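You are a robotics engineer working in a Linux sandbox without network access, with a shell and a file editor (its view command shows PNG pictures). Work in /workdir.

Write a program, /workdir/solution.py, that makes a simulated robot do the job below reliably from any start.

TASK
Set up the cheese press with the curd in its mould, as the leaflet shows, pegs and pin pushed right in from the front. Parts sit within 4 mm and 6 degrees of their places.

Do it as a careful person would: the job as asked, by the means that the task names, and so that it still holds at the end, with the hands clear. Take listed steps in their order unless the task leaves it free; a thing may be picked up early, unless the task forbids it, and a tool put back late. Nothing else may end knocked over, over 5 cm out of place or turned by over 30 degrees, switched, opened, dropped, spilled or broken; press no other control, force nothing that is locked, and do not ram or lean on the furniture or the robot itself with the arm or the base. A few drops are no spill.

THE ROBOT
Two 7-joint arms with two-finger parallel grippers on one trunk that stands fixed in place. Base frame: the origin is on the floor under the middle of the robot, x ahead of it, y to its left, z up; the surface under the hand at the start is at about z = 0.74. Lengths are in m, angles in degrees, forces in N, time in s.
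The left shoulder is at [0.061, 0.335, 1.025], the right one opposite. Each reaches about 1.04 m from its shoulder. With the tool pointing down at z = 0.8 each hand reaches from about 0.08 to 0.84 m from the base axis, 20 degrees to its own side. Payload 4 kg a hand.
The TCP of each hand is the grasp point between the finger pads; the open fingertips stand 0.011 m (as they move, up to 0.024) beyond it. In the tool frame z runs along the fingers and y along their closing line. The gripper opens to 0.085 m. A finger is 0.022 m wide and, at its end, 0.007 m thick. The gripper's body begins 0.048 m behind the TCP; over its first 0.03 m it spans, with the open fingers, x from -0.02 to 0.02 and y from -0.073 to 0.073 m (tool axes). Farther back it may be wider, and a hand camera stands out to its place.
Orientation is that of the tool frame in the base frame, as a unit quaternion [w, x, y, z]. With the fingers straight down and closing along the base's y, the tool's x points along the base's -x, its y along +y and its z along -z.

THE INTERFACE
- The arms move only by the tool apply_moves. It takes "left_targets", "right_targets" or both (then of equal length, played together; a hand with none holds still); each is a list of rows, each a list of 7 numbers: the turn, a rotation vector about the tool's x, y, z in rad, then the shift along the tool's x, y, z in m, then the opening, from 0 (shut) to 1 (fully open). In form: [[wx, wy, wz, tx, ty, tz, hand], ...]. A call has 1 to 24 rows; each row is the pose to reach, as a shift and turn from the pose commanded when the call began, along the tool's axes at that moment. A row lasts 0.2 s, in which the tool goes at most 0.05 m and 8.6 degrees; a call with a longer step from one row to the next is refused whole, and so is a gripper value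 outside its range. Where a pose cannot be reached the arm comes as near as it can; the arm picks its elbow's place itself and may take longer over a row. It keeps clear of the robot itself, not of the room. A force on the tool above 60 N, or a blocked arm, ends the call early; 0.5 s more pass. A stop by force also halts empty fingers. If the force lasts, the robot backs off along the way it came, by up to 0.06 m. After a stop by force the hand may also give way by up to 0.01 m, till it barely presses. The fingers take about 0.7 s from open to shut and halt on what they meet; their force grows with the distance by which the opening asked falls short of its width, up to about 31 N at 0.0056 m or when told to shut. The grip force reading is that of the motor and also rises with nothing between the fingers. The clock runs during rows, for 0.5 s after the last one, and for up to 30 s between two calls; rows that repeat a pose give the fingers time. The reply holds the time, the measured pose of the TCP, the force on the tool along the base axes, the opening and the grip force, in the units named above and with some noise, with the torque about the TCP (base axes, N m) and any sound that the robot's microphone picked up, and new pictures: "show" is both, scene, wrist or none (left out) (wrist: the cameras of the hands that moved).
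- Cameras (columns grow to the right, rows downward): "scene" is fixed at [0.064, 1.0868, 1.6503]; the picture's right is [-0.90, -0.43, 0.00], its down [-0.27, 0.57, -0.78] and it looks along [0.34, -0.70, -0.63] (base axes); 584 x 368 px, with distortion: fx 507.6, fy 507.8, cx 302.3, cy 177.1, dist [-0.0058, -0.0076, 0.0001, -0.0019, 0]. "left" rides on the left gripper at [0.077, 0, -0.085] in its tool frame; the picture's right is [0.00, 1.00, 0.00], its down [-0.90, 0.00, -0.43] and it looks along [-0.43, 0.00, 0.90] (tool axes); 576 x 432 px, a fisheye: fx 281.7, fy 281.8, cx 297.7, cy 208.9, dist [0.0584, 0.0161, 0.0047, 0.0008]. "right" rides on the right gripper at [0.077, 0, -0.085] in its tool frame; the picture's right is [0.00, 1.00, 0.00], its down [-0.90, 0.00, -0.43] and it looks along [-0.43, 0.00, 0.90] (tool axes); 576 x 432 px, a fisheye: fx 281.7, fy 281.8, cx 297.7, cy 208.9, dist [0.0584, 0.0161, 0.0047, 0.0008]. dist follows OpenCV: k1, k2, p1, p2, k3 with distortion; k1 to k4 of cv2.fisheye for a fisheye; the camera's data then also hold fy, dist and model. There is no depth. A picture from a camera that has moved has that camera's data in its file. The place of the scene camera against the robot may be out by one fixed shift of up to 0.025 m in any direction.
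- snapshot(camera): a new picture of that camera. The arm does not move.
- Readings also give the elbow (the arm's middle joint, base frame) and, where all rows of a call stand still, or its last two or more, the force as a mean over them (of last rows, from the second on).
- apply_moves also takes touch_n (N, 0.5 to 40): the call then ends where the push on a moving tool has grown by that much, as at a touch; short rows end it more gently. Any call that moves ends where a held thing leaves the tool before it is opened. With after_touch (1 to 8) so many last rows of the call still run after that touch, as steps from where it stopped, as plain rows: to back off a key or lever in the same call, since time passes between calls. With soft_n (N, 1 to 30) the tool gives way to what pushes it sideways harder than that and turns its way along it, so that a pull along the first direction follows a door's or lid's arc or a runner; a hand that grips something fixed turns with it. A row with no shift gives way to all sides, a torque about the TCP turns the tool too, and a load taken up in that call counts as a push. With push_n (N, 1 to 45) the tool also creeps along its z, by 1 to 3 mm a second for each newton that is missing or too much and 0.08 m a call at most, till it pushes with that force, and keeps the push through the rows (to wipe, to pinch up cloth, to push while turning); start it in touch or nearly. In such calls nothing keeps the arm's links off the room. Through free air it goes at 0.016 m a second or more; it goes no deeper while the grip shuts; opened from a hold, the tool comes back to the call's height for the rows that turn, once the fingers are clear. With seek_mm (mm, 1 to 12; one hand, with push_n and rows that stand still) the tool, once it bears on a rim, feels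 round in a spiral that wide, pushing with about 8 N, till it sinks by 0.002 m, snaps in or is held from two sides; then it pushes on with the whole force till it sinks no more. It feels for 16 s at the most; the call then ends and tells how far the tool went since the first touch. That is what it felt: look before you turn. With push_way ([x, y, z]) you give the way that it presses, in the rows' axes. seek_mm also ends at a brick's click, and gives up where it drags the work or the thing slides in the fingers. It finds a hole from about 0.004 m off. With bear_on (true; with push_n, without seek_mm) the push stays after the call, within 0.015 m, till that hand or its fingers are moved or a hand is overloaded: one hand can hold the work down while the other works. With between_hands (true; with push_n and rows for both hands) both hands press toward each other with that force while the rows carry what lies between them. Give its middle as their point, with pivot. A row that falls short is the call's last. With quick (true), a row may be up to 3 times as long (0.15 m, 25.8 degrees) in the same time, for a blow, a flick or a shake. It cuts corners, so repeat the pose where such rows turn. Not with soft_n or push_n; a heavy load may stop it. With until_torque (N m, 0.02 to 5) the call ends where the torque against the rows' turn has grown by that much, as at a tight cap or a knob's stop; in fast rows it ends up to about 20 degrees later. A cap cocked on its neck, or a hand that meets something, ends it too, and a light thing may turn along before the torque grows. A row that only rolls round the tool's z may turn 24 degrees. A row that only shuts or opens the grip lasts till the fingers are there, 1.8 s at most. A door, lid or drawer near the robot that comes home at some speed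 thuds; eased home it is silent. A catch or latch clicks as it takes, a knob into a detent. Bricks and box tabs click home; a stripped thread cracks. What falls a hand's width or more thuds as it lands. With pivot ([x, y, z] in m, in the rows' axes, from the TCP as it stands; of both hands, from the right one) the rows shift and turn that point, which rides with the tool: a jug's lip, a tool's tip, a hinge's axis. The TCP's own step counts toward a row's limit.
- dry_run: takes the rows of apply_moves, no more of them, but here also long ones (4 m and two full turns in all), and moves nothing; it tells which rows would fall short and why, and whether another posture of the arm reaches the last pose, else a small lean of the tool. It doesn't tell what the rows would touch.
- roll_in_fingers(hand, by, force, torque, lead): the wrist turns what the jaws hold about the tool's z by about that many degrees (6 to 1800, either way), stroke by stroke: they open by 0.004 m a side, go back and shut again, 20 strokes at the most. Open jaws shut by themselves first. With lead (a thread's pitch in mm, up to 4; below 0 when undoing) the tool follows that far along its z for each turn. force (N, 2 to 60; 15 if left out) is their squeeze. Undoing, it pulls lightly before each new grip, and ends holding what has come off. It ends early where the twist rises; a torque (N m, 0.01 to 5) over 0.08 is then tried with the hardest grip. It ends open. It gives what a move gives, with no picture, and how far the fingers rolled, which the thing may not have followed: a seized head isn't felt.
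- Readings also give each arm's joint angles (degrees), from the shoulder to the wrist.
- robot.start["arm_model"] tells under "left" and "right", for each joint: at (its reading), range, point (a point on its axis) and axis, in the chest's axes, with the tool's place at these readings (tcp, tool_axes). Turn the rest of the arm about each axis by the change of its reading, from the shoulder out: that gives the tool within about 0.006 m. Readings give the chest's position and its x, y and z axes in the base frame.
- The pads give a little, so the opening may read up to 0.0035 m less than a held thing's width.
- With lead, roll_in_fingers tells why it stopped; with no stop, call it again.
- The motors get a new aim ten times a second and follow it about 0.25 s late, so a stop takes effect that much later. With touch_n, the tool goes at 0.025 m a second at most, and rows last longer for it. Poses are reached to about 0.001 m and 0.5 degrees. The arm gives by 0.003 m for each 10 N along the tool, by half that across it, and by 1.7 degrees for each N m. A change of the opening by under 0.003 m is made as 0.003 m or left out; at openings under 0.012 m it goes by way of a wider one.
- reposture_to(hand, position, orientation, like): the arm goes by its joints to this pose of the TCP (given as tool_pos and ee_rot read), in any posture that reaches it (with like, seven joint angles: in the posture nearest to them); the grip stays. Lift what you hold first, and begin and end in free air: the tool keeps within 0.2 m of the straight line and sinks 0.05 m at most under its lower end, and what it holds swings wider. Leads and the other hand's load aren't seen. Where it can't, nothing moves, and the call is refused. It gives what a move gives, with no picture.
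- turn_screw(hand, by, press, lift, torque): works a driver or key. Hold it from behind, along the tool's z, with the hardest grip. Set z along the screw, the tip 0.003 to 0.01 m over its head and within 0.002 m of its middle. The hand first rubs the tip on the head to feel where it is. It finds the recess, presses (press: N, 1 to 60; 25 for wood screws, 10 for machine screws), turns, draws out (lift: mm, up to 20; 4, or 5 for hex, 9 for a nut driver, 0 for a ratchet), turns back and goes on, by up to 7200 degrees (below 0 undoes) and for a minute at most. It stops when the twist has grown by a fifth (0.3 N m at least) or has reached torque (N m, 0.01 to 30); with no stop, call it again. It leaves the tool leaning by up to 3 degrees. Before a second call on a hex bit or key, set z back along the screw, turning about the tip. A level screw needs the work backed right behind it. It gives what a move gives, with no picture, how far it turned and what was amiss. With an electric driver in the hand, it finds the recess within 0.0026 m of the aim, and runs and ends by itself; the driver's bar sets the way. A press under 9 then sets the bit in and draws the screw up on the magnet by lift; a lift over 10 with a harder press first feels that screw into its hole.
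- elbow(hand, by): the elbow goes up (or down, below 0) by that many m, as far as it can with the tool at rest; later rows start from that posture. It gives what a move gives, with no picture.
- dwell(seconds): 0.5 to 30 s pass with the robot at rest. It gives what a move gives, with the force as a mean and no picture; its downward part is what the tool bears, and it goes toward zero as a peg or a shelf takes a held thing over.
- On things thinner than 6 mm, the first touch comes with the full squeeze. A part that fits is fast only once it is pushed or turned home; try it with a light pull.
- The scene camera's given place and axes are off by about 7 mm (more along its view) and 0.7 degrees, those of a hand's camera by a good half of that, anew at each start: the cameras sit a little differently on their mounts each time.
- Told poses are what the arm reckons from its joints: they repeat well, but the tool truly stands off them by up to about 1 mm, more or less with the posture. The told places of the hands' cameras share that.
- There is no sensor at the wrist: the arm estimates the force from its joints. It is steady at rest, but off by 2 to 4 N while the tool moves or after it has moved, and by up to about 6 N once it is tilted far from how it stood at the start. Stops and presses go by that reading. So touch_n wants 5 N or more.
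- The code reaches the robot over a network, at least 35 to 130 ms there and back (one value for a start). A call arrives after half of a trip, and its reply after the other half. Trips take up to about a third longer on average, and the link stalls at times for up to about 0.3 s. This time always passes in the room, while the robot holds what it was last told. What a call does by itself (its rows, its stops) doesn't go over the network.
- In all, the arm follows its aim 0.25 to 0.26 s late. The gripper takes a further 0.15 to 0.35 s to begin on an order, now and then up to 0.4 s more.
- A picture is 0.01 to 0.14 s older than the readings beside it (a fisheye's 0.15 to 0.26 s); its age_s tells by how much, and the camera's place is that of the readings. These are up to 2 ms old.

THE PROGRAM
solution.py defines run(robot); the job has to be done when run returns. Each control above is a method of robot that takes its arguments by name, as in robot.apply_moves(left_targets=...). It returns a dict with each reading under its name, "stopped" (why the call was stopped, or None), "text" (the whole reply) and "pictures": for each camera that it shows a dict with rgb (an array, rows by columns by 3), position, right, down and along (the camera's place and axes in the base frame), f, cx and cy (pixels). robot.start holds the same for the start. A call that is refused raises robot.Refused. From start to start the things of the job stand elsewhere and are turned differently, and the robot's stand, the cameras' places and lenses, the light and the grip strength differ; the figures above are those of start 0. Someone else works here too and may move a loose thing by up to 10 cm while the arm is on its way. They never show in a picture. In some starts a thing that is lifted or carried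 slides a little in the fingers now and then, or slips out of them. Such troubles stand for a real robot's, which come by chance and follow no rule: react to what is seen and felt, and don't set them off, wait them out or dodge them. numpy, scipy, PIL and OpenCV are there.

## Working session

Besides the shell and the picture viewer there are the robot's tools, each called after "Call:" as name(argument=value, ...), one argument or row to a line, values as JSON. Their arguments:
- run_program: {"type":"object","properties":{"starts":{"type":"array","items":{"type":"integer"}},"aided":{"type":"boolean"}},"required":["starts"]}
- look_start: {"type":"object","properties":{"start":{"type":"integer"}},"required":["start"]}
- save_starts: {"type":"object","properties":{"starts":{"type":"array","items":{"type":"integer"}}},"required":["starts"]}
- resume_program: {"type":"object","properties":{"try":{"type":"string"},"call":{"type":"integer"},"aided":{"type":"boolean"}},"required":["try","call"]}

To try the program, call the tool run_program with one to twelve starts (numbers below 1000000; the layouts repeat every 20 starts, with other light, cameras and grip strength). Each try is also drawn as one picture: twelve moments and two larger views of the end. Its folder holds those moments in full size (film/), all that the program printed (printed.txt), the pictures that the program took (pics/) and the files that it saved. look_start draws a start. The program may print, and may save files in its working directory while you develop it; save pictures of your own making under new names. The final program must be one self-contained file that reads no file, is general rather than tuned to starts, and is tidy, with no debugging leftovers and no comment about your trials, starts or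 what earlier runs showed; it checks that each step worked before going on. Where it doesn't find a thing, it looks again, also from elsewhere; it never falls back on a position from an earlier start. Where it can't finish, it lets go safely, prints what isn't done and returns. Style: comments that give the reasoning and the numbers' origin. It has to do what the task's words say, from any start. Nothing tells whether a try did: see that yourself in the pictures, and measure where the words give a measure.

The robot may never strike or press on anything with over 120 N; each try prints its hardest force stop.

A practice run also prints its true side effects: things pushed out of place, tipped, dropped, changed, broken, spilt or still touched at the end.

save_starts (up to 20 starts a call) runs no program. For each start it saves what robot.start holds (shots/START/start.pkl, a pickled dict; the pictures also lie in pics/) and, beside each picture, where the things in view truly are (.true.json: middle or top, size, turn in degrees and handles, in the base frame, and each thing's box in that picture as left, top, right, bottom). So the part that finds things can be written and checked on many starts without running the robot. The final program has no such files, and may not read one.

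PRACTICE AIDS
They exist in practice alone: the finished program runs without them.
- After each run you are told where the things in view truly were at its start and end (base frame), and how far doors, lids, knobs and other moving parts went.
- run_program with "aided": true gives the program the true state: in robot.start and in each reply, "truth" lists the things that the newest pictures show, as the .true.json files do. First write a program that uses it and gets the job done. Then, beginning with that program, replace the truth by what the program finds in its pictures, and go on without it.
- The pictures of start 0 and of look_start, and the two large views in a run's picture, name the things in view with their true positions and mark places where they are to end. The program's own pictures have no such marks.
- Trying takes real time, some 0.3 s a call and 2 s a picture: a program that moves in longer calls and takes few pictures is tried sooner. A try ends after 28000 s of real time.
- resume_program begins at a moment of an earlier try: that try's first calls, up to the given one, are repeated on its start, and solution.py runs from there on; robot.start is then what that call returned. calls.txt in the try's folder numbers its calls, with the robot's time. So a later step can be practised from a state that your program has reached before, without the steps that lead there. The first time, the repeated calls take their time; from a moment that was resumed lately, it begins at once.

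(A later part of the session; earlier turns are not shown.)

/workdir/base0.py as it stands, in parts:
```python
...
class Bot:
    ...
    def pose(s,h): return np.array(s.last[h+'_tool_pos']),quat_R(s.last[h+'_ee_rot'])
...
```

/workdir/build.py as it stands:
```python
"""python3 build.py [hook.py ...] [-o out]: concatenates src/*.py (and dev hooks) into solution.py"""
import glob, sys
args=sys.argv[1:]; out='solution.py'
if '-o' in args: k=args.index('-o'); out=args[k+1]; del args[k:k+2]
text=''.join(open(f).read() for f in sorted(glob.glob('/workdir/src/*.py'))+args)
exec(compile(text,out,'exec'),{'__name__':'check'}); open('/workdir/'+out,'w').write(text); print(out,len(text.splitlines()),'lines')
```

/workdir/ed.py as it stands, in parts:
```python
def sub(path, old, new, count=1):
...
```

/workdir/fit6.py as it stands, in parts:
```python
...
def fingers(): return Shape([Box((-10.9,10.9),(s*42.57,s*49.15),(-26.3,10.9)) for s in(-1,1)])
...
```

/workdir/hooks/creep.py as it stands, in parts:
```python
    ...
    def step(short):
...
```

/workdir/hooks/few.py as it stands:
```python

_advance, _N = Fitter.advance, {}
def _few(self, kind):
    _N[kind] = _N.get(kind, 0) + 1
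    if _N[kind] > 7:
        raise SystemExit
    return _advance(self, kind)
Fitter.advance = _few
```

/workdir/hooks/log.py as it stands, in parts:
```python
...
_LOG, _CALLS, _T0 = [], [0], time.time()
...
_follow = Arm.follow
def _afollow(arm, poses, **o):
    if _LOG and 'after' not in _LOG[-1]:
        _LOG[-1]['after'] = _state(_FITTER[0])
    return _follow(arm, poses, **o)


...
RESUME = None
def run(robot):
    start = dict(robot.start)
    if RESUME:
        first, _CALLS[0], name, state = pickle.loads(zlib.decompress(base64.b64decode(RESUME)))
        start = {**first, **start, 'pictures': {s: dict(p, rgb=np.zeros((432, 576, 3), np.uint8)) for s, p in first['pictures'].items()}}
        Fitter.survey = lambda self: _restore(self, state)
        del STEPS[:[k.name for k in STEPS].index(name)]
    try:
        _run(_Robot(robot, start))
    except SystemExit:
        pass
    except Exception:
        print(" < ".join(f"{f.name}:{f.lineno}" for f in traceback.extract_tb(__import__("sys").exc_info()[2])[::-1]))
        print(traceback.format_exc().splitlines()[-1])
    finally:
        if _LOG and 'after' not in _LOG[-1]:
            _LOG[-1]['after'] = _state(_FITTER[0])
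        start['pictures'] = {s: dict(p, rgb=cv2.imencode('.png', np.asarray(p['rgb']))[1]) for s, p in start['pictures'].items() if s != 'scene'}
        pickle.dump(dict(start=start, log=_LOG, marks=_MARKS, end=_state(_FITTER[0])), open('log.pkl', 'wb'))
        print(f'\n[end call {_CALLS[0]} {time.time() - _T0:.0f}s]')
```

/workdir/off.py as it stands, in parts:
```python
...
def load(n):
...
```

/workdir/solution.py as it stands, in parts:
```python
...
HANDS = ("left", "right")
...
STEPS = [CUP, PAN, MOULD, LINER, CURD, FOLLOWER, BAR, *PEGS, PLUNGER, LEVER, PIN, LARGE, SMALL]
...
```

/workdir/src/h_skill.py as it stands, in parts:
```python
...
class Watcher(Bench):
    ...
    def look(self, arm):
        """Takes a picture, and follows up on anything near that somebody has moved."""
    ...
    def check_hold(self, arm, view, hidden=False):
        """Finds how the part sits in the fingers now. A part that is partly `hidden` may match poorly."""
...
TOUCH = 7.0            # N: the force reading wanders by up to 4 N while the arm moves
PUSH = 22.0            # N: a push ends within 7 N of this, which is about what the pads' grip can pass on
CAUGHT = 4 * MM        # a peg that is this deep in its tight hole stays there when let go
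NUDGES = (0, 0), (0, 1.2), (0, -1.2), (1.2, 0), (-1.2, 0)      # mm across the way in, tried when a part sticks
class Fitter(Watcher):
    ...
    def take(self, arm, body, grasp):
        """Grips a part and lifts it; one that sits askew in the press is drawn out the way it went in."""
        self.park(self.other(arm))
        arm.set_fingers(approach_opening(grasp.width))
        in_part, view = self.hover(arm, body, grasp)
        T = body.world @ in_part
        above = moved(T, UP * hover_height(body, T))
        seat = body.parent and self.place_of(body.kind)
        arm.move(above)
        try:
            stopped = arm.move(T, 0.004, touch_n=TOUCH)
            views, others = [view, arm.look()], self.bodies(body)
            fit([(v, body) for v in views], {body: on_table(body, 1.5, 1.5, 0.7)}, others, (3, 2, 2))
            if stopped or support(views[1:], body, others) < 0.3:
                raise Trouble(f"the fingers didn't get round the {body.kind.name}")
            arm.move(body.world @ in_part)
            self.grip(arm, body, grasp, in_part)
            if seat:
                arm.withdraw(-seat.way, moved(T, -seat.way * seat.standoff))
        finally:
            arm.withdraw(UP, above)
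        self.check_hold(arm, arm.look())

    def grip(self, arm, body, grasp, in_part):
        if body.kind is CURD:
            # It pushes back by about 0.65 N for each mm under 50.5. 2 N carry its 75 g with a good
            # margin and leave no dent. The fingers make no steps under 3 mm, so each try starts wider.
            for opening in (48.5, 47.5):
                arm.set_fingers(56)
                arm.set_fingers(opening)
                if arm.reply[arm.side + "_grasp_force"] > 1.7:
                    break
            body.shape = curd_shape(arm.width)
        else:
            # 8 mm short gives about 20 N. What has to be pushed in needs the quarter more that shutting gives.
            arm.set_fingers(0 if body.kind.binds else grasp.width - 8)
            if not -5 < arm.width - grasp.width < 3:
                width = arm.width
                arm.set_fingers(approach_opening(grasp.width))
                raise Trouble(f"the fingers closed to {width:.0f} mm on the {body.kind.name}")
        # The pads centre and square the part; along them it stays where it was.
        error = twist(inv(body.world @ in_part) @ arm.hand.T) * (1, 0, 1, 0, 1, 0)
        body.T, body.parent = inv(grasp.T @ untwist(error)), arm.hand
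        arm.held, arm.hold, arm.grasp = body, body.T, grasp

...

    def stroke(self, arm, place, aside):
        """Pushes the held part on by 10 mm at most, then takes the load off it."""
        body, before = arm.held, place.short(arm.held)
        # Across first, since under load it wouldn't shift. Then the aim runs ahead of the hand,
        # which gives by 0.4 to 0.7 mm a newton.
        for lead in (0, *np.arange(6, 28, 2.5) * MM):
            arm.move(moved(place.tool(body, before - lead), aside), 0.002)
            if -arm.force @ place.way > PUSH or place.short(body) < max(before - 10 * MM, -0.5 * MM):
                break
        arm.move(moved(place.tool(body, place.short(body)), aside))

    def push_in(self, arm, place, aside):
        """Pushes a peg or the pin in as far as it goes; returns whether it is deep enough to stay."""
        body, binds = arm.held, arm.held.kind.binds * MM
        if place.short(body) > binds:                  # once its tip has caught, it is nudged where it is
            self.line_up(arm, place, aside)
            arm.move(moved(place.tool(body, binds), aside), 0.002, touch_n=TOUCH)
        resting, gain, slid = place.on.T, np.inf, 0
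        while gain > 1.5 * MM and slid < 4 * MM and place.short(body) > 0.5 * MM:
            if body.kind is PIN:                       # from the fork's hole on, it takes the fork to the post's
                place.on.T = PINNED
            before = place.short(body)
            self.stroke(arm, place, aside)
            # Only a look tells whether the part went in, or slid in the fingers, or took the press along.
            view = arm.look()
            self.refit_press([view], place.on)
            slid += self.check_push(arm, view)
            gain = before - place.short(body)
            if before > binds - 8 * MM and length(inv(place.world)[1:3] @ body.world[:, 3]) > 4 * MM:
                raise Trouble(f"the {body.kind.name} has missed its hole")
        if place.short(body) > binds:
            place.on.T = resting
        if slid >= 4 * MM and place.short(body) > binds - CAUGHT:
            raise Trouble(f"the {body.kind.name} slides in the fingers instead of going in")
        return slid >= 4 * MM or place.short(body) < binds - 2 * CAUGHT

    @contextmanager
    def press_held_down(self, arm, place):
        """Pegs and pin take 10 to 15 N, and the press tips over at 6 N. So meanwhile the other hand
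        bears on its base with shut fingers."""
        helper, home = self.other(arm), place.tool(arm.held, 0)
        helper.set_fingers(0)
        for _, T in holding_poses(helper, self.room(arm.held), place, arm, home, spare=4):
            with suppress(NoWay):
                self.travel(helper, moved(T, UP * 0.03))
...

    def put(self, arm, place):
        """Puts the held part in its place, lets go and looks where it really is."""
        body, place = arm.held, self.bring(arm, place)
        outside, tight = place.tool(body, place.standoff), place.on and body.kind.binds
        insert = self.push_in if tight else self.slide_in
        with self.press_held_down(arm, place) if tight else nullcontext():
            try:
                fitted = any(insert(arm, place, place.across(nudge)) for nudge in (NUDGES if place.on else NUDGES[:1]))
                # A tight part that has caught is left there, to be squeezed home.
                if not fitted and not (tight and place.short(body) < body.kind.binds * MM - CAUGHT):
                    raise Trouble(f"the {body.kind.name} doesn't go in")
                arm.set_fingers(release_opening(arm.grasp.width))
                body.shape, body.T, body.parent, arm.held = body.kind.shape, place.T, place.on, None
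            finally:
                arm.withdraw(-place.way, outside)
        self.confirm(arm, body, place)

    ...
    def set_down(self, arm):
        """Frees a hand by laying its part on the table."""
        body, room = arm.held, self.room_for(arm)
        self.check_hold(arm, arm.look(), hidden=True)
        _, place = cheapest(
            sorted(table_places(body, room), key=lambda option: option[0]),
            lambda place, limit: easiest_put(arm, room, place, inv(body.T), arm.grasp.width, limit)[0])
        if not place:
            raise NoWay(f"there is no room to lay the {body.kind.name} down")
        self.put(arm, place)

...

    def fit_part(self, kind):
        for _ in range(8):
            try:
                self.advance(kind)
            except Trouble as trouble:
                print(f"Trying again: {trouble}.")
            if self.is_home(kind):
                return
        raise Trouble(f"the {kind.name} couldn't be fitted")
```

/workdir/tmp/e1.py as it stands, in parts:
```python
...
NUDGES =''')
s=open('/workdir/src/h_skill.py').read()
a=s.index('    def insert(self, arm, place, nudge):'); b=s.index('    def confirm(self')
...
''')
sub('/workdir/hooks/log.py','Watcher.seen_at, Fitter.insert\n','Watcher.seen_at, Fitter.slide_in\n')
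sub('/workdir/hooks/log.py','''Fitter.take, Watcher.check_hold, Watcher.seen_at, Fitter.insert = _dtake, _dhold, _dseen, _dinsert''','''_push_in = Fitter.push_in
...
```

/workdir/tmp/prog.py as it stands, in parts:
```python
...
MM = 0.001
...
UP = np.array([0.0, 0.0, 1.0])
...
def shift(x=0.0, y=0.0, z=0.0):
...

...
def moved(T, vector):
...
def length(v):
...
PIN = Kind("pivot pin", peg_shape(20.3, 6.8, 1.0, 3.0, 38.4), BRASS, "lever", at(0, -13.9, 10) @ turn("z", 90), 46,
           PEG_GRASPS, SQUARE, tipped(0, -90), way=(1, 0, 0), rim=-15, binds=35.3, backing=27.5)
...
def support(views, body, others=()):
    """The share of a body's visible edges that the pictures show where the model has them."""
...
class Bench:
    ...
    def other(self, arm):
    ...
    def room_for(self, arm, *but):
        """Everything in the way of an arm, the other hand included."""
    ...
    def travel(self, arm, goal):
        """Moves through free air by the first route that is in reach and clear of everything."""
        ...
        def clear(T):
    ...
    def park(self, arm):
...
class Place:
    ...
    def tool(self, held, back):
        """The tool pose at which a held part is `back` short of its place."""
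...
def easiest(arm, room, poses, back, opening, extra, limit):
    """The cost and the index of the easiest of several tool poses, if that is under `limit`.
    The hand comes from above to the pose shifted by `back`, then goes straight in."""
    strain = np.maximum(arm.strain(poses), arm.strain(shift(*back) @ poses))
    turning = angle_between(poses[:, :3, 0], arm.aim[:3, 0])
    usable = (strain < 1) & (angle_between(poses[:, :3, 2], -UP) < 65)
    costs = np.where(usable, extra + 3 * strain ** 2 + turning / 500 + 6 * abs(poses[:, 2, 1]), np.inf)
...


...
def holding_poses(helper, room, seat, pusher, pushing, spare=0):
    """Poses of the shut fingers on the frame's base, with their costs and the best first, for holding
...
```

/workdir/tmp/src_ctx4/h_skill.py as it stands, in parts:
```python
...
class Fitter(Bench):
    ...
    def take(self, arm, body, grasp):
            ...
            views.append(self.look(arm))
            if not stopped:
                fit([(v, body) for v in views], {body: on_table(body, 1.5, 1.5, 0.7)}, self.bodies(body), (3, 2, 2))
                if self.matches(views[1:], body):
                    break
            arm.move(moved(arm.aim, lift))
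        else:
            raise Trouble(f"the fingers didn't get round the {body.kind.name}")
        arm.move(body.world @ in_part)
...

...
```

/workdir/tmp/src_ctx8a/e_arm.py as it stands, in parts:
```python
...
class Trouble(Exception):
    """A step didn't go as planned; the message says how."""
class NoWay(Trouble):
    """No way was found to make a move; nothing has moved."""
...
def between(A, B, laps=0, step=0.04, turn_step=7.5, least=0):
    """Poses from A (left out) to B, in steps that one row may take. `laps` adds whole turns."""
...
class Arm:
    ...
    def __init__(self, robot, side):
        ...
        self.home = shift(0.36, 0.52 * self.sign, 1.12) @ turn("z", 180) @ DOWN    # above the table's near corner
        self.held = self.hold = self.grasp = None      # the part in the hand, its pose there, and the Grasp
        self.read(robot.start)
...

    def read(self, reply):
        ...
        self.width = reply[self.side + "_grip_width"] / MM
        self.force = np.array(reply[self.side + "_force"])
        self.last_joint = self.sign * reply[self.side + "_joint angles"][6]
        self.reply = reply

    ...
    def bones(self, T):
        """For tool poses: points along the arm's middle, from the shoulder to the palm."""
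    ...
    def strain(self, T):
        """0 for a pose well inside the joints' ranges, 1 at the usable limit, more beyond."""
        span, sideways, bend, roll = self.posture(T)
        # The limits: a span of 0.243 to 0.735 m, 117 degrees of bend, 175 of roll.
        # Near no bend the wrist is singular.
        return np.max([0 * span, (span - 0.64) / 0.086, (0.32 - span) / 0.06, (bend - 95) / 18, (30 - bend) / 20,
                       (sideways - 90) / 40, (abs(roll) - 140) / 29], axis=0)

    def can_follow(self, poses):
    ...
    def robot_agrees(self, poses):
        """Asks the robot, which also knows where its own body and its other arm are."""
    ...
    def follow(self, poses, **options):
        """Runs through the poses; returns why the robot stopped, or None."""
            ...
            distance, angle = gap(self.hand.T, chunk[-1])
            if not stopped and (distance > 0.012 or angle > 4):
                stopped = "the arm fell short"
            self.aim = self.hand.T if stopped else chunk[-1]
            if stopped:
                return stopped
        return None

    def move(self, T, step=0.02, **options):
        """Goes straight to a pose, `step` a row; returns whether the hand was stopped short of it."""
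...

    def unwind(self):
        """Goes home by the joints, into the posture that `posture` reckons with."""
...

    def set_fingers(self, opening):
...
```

```bash
cd /workdir; export OMP_NUM_THREADS=1 OPENBLAS_NUM_THREADS=1 PYTHONPATH=$PYTHONPATH:/workdir:/workdir/tmp; python3 - <<'EOF'
from ed import sub
# --- arm
sub('e','''        self.held = self.hold = self.grasp = None ''','''        self.twin = np.vstack([self.bones(self.home), self.home[:3, 3]]) * (1, -1, 1)    # the other arm, at its home
        self.setbacks = []                             # poses from which a step has just failed
        self.held = self.hold = self.grasp = None ''')
sub('e','''        # The limits: a span of 0.243 to 0.735 m, 117 degrees of bend, 175 of roll.
        # Near no bend the wrist is singular.
        return np.max([0 * span, (span - 0.64) / 0.086, (0.32 - span) / 0.06, (bend - 95) / 18, (30 - bend) / 20,
                       (sideways - 90) / 40, (abs(roll) - 140) / 29], axis=0)
''','''        apart = length(self.bones(T)[..., 11::2, None, :] - self.twin[::2]).min(axis=(-1, -2))
        # The limits: a span of 0.243 to 0.735 m, 117 degrees of bend, 175 of roll, 0.12 m between
        # the arms' middles. Near no bend the wrist is singular.
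        return np.max([0 * span, (span - 0.64) / 0.086, (0.32 - span) / 0.06, (bend - 95) / 18, (30 - bend) / 20,
                       (sideways - 90) / 40, (abs(roll) - 140) / 29, (0.21 - apart) / 0.07], axis=0)

    def failures(self, poses):
        """For tool poses: how many setbacks there were at much the same pose."""
        return sum((length((poses - T)[:, :3, 3]) < 0.04) & (length((poses - T)[:, :3, :3]).max(axis=1) < 0.3)
                   for T in self.setbacks)
''')
sub('e','''            if not stopped and (distance > 0.012 or angle > 4):
''','''            if not stopped and (distance > (12 + 0.8 * length(self.force)) * MM or angle > 4 + length(self.force) / 4):
''')
sub('g','''    strain = np.maximum(arm.strain(poses), arm.strain(shift(*back) @ poses))
''','''    strain = np.maximum(arm.strain(poses), arm.strain(shift(*back) @ poses))
    extra = extra + 4 * arm.failures(shift(*back) @ poses)
''')
sub('f','''                if stopped:
                    raise Trouble(f"the {arm.side} arm was stopped on its way: {stopped}")
                return
        raise NoWay''','''                if not stopped:
                    return
                if "left the tool" not in stopped:
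                    arm.setbacks.append(goal)
                raise Trouble(f"the {arm.side} arm was stopped on its way: {stopped}")
        arm.setbacks.append(goal)
        raise NoWay''')
# --- skills
s=open('/workdir/src/h_skill.py').read()
a=s.index('    def stroke('); b=s.index('    def push_in(')
s=s[:a]+'''    def stroke(self, arm, place, aside):
        """Pushes the held part on by 10 mm, or home, as far as it will go; then takes the load off it."""
        body, before = arm.held, place.short(arm.held)
        end, sliding = before - 10 * MM if before > 15 * MM else -0.5 * MM, 12
        # Across first, since under load it wouldn't shift. Then the aim runs ahead of the hand,
        # which gives by 0.4 to 0.7 mm a newton.
        for lead in (0, *np.arange(6, 32, 2) * MM):
            arm.move(moved(place.tool(body, before - lead), aside), 0.002)
            push, short = -arm.force @ place.way, place.short(body)
            if short > 3 * MM:
                sliding = max(push, 10)
            if short < end or push > min(sliding + 3, PUSH):       # near home, more force means that it is there
                break
        arm.move(moved(place.tool(body, place.short(body)), aside))

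'''+s[b:]
a=s.index('    @contextmanager'); b=s.index('    def put(')
s=s[:a]+'''    def bear_down(self, helper, T, way):
        """Presses on the frame's base at the pose T, against a push along `way`; returns whether that holds."""
        for force in (45, 35):                         # far out, the arm counts as blocked under the full force
            idle = helper.force
            helper.move(T, 0.004, touch_n=TOUCH)
            # As the arm gives, it shoves the press sideways by 10 to 25 N. That is turned against the push.
            for give in (0, 0.35 * MM, 0.35 * MM):
                shove = (helper.force - idle) * (1, 1, 0)
                aim = moved(helper.aim, give * (shove - way * np.clip(shove @ way, 8, 14)))
                if helper.follow([aim] * 8, push_n=force, push_way=(-UP @ T[:3, :3]).tolist(), bear_on=True):
                    break
            if helper.force[2] > 25:
                return True
            helper.lift_off()
        return False

    @contextmanager
    def press_held_down(self, arm, place):
        """Pegs and pin take 5 to 17 N, and the press tips over at 6 N. So meanwhile the other hand
        bears on its base with shut fingers."""
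        helper, home = self.other(arm), place.tool(arm.held, 0)
        helper.set_fingers(0)
        for _, T in holding_poses(helper, self.room(arm.held), place, arm, home, spare=6):
            with suppress(Trouble):
                self.travel(helper, moved(T, UP * 0.03))
                if arm.robot_agrees(between(arm.aim, home)) and self.bear_down(helper, T, place.way):
                    break
        else:
            arm.setbacks.append(arm.aim)
            raise NoWay(f"the {helper.side} hand can't hold the press down")
        try:
            yield
        finally:
            helper.lift_off()
        self.park(helper)

'''+s[b:]
open('/workdir/src/h_skill.py','w').write(s)
sub('e','''    def unwind(self):''','''    def lift_off(self):
        """Rises from what the hand bears on; up to 25 mm of this only take the load off."""
        self.move(moved(self.aim, UP * 0.055), 0.006)
        self.aim = self.hand.T

    def unwind(self):''')
sub('h','''PUSH = 22.0            # N: a push ends within 7 N of this, which is about what the pads' grip can pass on
''','''PUSH = 19.0            # N: a push ends within 5 N of this; at 25 N the press slides even when held down
''')
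sub('h','place.short(body) > 0.5 * MM:\n            if body.kind is PIN','place.short(body) > 1.5 * MM:\n            if body.kind is PIN')
sub('h','''        body, room = arm.held, self.room_for(arm)
        self.check_hold(arm, arm.look(), hidden=True)
''','''        self.park(self.other(arm))
        body, room = arm.held, self.room_for(arm)
        self.check_hold(arm, arm.look(), hidden=True)
''')
sub('h','''                if not fitted and not (tight and place.short(body) < body.kind.binds * MM - CAUGHT):
''','''                if not fitted and not (tight and place.short(body) < body.kind.binds * MM - CAUGHT):
                    arm.setbacks.append(outside)
''')
sub('h','''            if stopped or support(views[1:], body, others) < 0.3:
''','''            if stopped:
                arm.setbacks.append(above)
            if stopped or support(views[1:], body, others) < 0.3:
''')
sub('h','''    def fit_part(self, kind):
''','''    def fit_part(self, kind):
        for arm in self.arms:
            arm.setbacks.clear()
''')
sub('h','''            # It pushes back by about 0.65 N for each mm under 50.5. 2 N carry its 75 g with a good
            # margin and leave no dent. The fingers make no steps under 3 mm, so each try starts wider.
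            for opening in (48.5, 47.5):
                arm.set_fingers(56)
                arm.set_fingers(opening)
                if arm.reply[arm.side + "_grasp_force"] > 1.7:
                    break
''','''            # It pushes back by about 0.65 N for each mm under 50.5, and by less once it has settled. 1 N carries
            # its 75 g and leaves no dent. The fingers make no steps under 3 mm, so each try starts wider.
            for opening in (48.5, 47.5, 47.5):
                arm.set_fingers(56)
                arm.set_fingers(opening)
                first = arm.squeeze
                arm.set_fingers(opening)
                if first + arm.squeeze > 2.6 and arm.squeeze > 0.5:
                    break
''')
sub('e','''        self.force = np.array(reply[self.side + "_force"])
''','''        self.force, self.squeeze = np.array(reply[self.side + "_force"]), reply[self.side + "_grasp_force"]
''')
s=open('/workdir/hooks/log.py').read()
s=s.replace('''    return _follow(arm, poses, **o)
''','''    r = _follow(arm, poses, **o)
    if r and 'fell short' in r:
        print('SHORT', arm.reply['text'][:420], '...', arm.reply[arm.side + '_joint angles'], poses[-1][:3, 3] * 1e3)
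    return r
''')
open('/workdir/hooks/log.py','w').write(s)
EOF
grep -n "self.home = \|self.twin" src/e_arm.py; python3 mkresume.py 045_start57 pivot hooks/few.py
```

```text
40:        self.home = shift(0.36, 0.52 * self.sign, 1.12) @ turn("z", 180) @ DOWN    # above the table's near corner
41:        self.twin = np.vstack([self.bones(self.home), self.home[:3, 3]]) * (1, -1, 1)    # the other arm, at its home
80:        apart = length(self.bones(T)[..., 11::2, None, :] - self.twin[::2]).min(axis=(-1, -2))
solution.py 2094 lines
045_start57 call 407
```

```bash
cd /workdir; export OMP_NUM_THREADS=1 OPENBLAS_NUM_THREADS=1 PYTHONPATH=$PYTHONPATH:/workdir:/workdir/tmp; cat > mkresume.py <<'EOF'
"""python3 mkresume.py RUN:step[:laststep] ... [hook.py ...] : builds solution.py to go on from these steps of logged runs"""
import sys,pickle,glob,zlib,base64,os
entries=[]
for a in sys.argv[1:]:
    if a.endswith('.py'): continue
    r,step,*last=a.split(':')
    run=sorted(glob.glob(f'/workdir/runs/{r}*'))[0]; D=pickle.load(open(run+'/log.pkl','rb'))
    name=next(k for k in D['marks'] if k.startswith(step)); call,state=D['marks'][name]
    first=dict(D['start'],pictures={s:dict(p,rgb=0) for s,p in D['start']['pictures'].items()})
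    entries.append((first,call,name,state,last and last[0])); print(os.path.basename(run),'call',call)
open('/workdir/hooks/resume.py','w').write(f"\nRESUME = {base64.b64encode(zlib.compress(pickle.dumps(entries))).decode()!r}\n")
os.system('python3 build.py hooks/log.py hooks/resume.py '+' '.join(a for a in sys.argv[1:] if a.endswith('.py')))
EOF
python3 - <<'EOF'
s=open('/workdir/hooks/log.py').read()
old="        first, _CALLS[0], name, state = pickle.loads(zlib.decompress(base64.b64decode(RESUME)))\n"
assert s.count(old)==1
s=s.replace(old,'''        first, _CALLS[0], name, state, last = min(pickle.loads(zlib.decompress(base64.b64decode(RESUME))),
            key=lambda e: sum(length(e[3]['arms'][s]['hand'][:3, 3] - start[s + '_tool_pos']) for s in HANDS))
        if last:
            del STEPS[1 + next(i for i, k in enumerate(STEPS) if k.name.startswith(last)):]
''')
open('/workdir/hooks/log.py','w').write(s)
EOF
python3 mkresume.py 045_start57:pivot:pivot 045_start50:pivot 045_start51:plunger:plunger hooks/few.py
```

```text
solution.py 2097 lines
045_start57 call 407
045_start50 call 387
045_start51 call 327
```

Call:
resume_program(
  try="045_start57",
  call=407,
)

```text
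start 57: the program ran to its end; ended at 911 s after 136 calls; force stops 0; side effects: none; picture: runs/046_start57/film.png
truly, at the start (base frame, m): 
truly, at the end (base frame, m): cheese press frame middle [0.459, 0.012, 0.858], turned -87.0 degrees; whey cup middle [0.396, 0.064, 0.775], turned 61.0 degrees; drip pan middle [0.475, 0.068, 0.802], turned -87.0 degrees; cheese mould middle [0.489, 0.069, 0.823], turned 156.0 degrees; mould liner middle [0.49, 0.069, 0.831], turned 142.0 degrees; mould follower middle [0.49, 0.069, 0.857], turned 115.0 degrees; guide bar middle [0.489, 0.069, 0.908], turned 93.0 degrees; locking peg middle [0.475, 0.143, 0.92], turned -86.0 degrees; locking peg middle [0.484, -0.007, 0.92], turned -84.0 degrees; plunger middle [0.49, 0.07, 0.91], turned 120.0 degrees; press lever middle [0.493, 0.003, 0.982], turned -87.0 degrees; pivot pin middle [0.479, 0.143, 0.962], turned -86.0 degrees; large press weight middle [0.306, -0.259, 0.748], turned -145.0 degrees; small press weight middle [0.257, -0.48, 0.747], turned 18.0 degrees

[pivot pin c407 L0] r11 in:0.1 seen(0.1 0.5 0 0 0 0.3)0.52/0.35 l1 SHORT time_s: 816.4
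left_tool_pos: [0.3896, 0.136, 0.9859]
left_ee_rot: [0.138, -0.028, 0.99, -0.001]
left_force: [0.8, 2.9, -0.6]
left_torque: [-0.72, 0.12, -0.17]
left_grip_width: 0.014
left_grasp_force: 43.6
left_joint angles: [-23.1, 35.3, -93.1, 113.2, 53.8, 72.1, 88.6]
left_elbow: [0.2741, 0.4341, 1.372]
right_tool_pos: [0.4137, -0.1081, 0.8378]
right_ee_rot: [0.161, 0.311, 0.937, -0.018]
right_force: [-0.1, 0.9, -0. ... [175.3, -63.4, 95.4, 120.0, 81.8, 86.3, 30.1] [417.7 -77.3 817. ]
hold[135.3 -72.6]1deg F[ 3.5 -2.1 46.4] push:-0.2 frame(0 -0.1 0 0 0 0) SHORT time_s: 898.4
left_tool_pos: [0.3925, 0.1382, 0.9832]
left_ee_rot: [0.132, -0.034, 0.991, -0.014]
left_force: [-0.1, 0.1, -0.5]
left_torque: [-0.15, -0.06, -0.2]
left_grip_width: 0.0228
left_grasp_force: 0.0
left_joint angles: [-25.1, 36.3, -93.8, 113.5, 53.8, 70.9, 89.0]
left_elbow: [0.2759, 0.444, 1.3679]
right_tool_pos: [0.3874, -0.1316, 0.8181]
right_ee_rot: [-0.001, 0.881, -0.474, -0.001]
right_force: [-1.7, 0.6 ... [164.5, -52.9, 108.8, 118.2, 61.3, 59.1, -144.9] [ 388.  -131.9  839.7]
seen(-1.0 0.4 -0.4 0 0.1 -0.1)0.57/0.65 The press is set up.

[end call 543 1238s]
```

Call:
resume_program(
  try="045_start50",
  call=387,
)

```text
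start 50: the program ran to its end; ended at 943 s after 125 calls; force stops 0; side effects: none; picture: runs/047_start50/film.png
truly, at the start (base frame, m): cheese press frame middle [0.602, 0.17, 0.858], turned 172.0 degrees; whey cup middle [0.315, 0.303, 0.755], turned -98.0 degrees; drip pan middle [0.434, 0.515, 0.748], turned 70.0 degrees; cheese mould middle [0.579, 0.536, 0.765], turned 1.0 degrees; mould liner middle [0.628, 0.406, 0.769], turned -92.0 degrees; curd round middle [0.454, 0.362, 0.761], turned -102.0 degrees; mould follower middle [0.37, -0.392, 0.757], turned -141.0 degrees; guide bar middle [0.359, -0.177, 0.748], turned -56.0 degrees; locking peg middle [0.57, -0.137, 0.747], turned -92.0 degrees; locking peg middle [0.526, -0.196, 0.747], turned -72.0 degrees; plunger middle [0.596, -0.231, 0.781], turned -89.0 degrees; press lever middle [0.331, 0.091, 0.772], turned -96.0 degrees; pivot pin middle [0.492, -0.278, 0.747], turned -82.0 degrees; large press weight middle [0.491, -0.058, 0.748], turned -147.0 degrees; small press weight middle [0.556, -0.403, 0.747], turned 150.0 degrees; curd saucer middle [0.454, 0.362, 0.744], turned -102.0 degrees
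truly, at the end (base frame, m): cheese press frame middle [0.602, 0.17, 0.858], turned 172.0 degrees; whey cup middle [0.666, 0.222, 0.775], turned -46.0 degrees; drip pan middle [0.654, 0.145, 0.802], turned 172.0 degrees; cheese mould middle [0.654, 0.13, 0.823], turned 68.0 degrees; mould liner middle [0.654, 0.129, 0.831], turned -99.0 degrees; mould follower middle [0.656, 0.129, 0.857], turned -149.0 degrees; guide bar middle [0.653, 0.13, 0.908], turned -8.0 degrees; locking peg middle [0.579, 0.149, 0.92], turned 172.0 degrees; locking peg middle [0.728, 0.128, 0.92], turned 172.0 degrees; plunger middle [0.653, 0.129, 0.91], turned 71.0 degrees; press lever middle [0.587, 0.14, 0.981], turned 172.0 degrees; pivot pin middle [0.727, 0.125, 0.963], turned 172.0 degrees; large press weight middle [0.458, 0.159, 0.977], turned -125.0 degrees; small press weight middle [0.457, 0.159, 0.992], turned 142.0 degrees; curd saucer middle [0.454, 0.362, 0.744], turned -102.0 degrees

[pivot pin c387 L0] l2 hold[ 98.3 -67.9]21deg F[ -6.4 -14.6  45.1] push:-1.9 frame(-0.2 -0.4 0 0 0 -0.1) SHORT time_s: 837.5
left_tool_pos: [0.7398, 0.2167, 0.9814]
left_ee_rot: [0.194, 0.733, 0.628, -0.175]
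left_force: [-0.5, 1.1, 0.3]
left_torque: [-0.3, -0.14, 0.2]
left_grip_width: 0.023
left_grasp_force: 0.1
left_joint angles: [-4.1, 62.3, -2.2, 22.6, -28.5, 96.8, -81.1]
left_elbow: [0.4312, 0.3621, 1.22]
right_tool_pos: [0.5073, 0.2478, 0.8056]
right_ee_rot: [-0.035, 0.967, 0.189, 0.168]
right_force: [-0.2, 0.3, 0.1]
rig ... [67.4, 60.6, 25.9, 58.6, -15.5, 47.3, -26.2] [507.6 247.4 842.1]
seen(-3.7 0.5 -0.2 0 0 0)0.65/0.63 seen(0.2 0.2 -1.0 0 0 0.4)0.65/0.78 
[large weight c462 L10] l0 L13hold(-0.3 0 -0.1 -0.2 0.3 0)0.41 L14hold(-0.3 -0.1 -0.1 -0.2 0.3 0)0.41 in:0.4 seen(0.2 -0.3 0.1 0.1 0.5 0)0.70/0.56 
[small weight c485 L17] r2 in:1.5 seen(-0.1 0.3 0.5 -0.1 0.2 0)0.59/0.82 The press is set up.

[end call 512 1190s]
```

Call:
resume_program(
  try="045_start51",
  call=327,
)

```text
start 51: the program ran to its end; ended at 676 s after 52 calls; force stops 0; side effects: none; picture: runs/048_start51/film.png
truly, at the start (base frame, m): 
truly, at the end (base frame, m): cheese press frame middle [0.511, 0.113, 0.858], turned -94.0 degrees; whey cup middle [0.455, 0.172, 0.775], turned -84.0 degrees; drip pan middle [0.533, 0.168, 0.802], turned -94.0 degrees; cheese mould middle [0.547, 0.166, 0.823], turned -142.0 degrees; mould liner middle [0.546, 0.166, 0.831], turned 119.0 degrees; mould follower middle [0.547, 0.166, 0.857], turned 13.0 degrees; guide bar middle [0.547, 0.167, 0.908], turned 86.0 degrees; locking peg middle [0.542, 0.242, 0.919], turned -94.0 degrees; locking peg middle [0.533, 0.092, 0.92], turned -93.0 degrees; plunger middle [0.546, 0.166, 0.91], turned -23.0 degrees; press lever middle [0.348, 0.038, 0.772], turned 99.0 degrees; pivot pin middle [0.494, -0.237, 0.747], turned -80.0 degrees; large press weight middle [0.479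, -0.348, 0.748], turned -83.0 degrees; small press weight middle [0.628, -0.121, 0.747], turned 172.0 degrees; curd saucer middle [0.528, 0.351, 0.744], turned -83.0 degrees

[plunger c327 L0] l0 in:-0.5 seen(-0.1 -0.6 0.3 -0.9 0 0.1)0.71/0.64 r11 in:-1.6 seen(-0.3 -0.3 -0.3 0.4 -0.5 0)0.62/0.89 The press is set up.

[end call 379 626s]
```

```bash
cd /workdir; export OMP_NUM_THREADS=1 OPENBLAS_NUM_THREADS=1 PYTHONPATH=$PYTHONPATH:/workdir:/workdir/tmp; cat > tmp/t13.py <<'EOF'
import pickle,glob,sys,numpy as np
for r in sorted(glob.glob('/workdir/runs/'+sys.argv[1])):
    D=pickle.load(open(r+'/log.pkl','rb')); print(r[-7:],end=' ')
    for s in ('left','right'):
        J=np.array([e['reply'][s+'_joint angles'] for e in D['log']]); k=abs(J[:,0]).argmax()
        print(s[0],'j1',J[:,0].min().round(),J[:,0].max().round(),'j2min',J[:,1].min().round(),'n<0',(J[:,1]<0).sum(),'j4max',J[:,3].max().round(),'at',J[k,:3].round(),end=' | ')
    print()
print(D['start']['arm_model']['left']['range'])
EOF
python3 tmp/t13.py '04[35]_*'
```

```text
start22 l j1 -27.0 53.0 j2min 5.0 n<0 0 j4max 110.0 at [ 53.  65. -10.] | r j1 -42.0 55.0 j2min 5.0 n<0 0 j4max 112.0 at [55. 34. 16.] | 
start23 l j1 -29.0 72.0 j2min 5.0 n<0 0 j4max 128.0 at [ 72.  54. -13.] | r j1 -31.0 77.0 j2min 5.0 n<0 0 j4max 100.0 at [77. 52. 38.] | 
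start27 l j1 -90.0 71.0 j2min 5.0 n<0 0 j4max 136.0 at [-90.  25. -87.] | r j1 -30.0 64.0 j2min 5.0 n<0 0 j4max 127.0 at [64. 41. -2.] | 
start29 l j1 -56.0 60.0 j2min 5.0 n<0 0 j4max 130.0 at [60. 48. 22.] | r j1 -67.0 57.0 j2min 5.0 n<0 0 j4max 126.0 at [-67.  65. -63.] | 
start50 l j1 -58.0 80.0 j2min 5.0 n<0 0 j4max 130.0 at [80. 64. 34.] | r j1 -30.0 72.0 j2min 5.0 n<0 0 j4max 99.0 at [72. 67. 30.] | 
start51 l j1 -38.0 57.0 j2min 5.0 n<0 0 j4max 130.0 at [ 57.  58. -16.] | r j1 -29.0 52.0 j2min 5.0 n<0 0 j4max 100.0 at [52. 48. 18.] | 
start52 l j1 -54.0 70.0 j2min 2.0 n<0 0 j4max 129.0 at [ 70.  77. -33.] | r j1 -29.0 59.0 j2min 5.0 n<0 0 j4max 130.0 at [ 59.  53. -10.] | 
start53 l j1 -37.0 66.0 j2min 5.0 n<0 0 j4max 133.0 at [66. 48. -3.] | r j1 -80.0 64.0 j2min 6.0 n<0 0 j4max 126.0 at [-80.  12. -59.] | 
start54 l j1 -32.0 91.0 j2min 5.0 n<0 0 j4max 118.0 at [91. 74. 49.] | r j1 -37.0 61.0 j2min 4.0 n<0 0 j4max 121.0 at [61. 57. -6.] | 
start55 l j1 -51.0 72.0 j2min 1.0 n<0 0 j4max 132.0 at [72. 51.  5.] | r j1 -30.0 63.0 j2min 5.0 n<0 0 j4max 132.0 at [63. 60. -8.] | 
start56 l j1 -52.0 62.0 j2min 5.0 n<0 0 j4max 122.0 at [ 62.  65. -16.] | r j1 -45.0 53.0 j2min 1.0 n<0 0 j4max 112.0 at [53. 49. -7.] | 
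start57 l j1 -90.0 79.0 j2min 5.0 n<0 0 j4max 130.0 at [-90.  20. -81.] | r j1 -30.0 175.0 j2min -63.0 n<0 22 j4max 122.0 at [175. -63.  96.] | 
[[-175.0, 175.0], [-126.0, 126.0], [-175.0, 175.0], [2.0, 145.0], [-175.0, 175.0], [-117.0, 117.0], [-175.0, 175.0]]
```

```bash
cd /workdir; ls; wc -l src/*
```

```text
base0.py
build.py
bundle.py
dev.py
ed.py
fit1.py
fit2.py
fit3.py
fit4.py
fit5.py
fit6.py
hooks
lg.py
mkresume.py
montage.py
off.py
pics
runs
sheet.py
shots
solution.py
src
start0
tmp
tr.py
  267 src/a_geom.py
  251 src/b_parts.py
  254 src/c_sight.py
   96 src/d_find.py
  169 src/e_arm.py
  196 src/f_bench.py
  222 src/g_plan.py
  429 src/h_skill.py
   21 src/i_run.py
 1905 total
```

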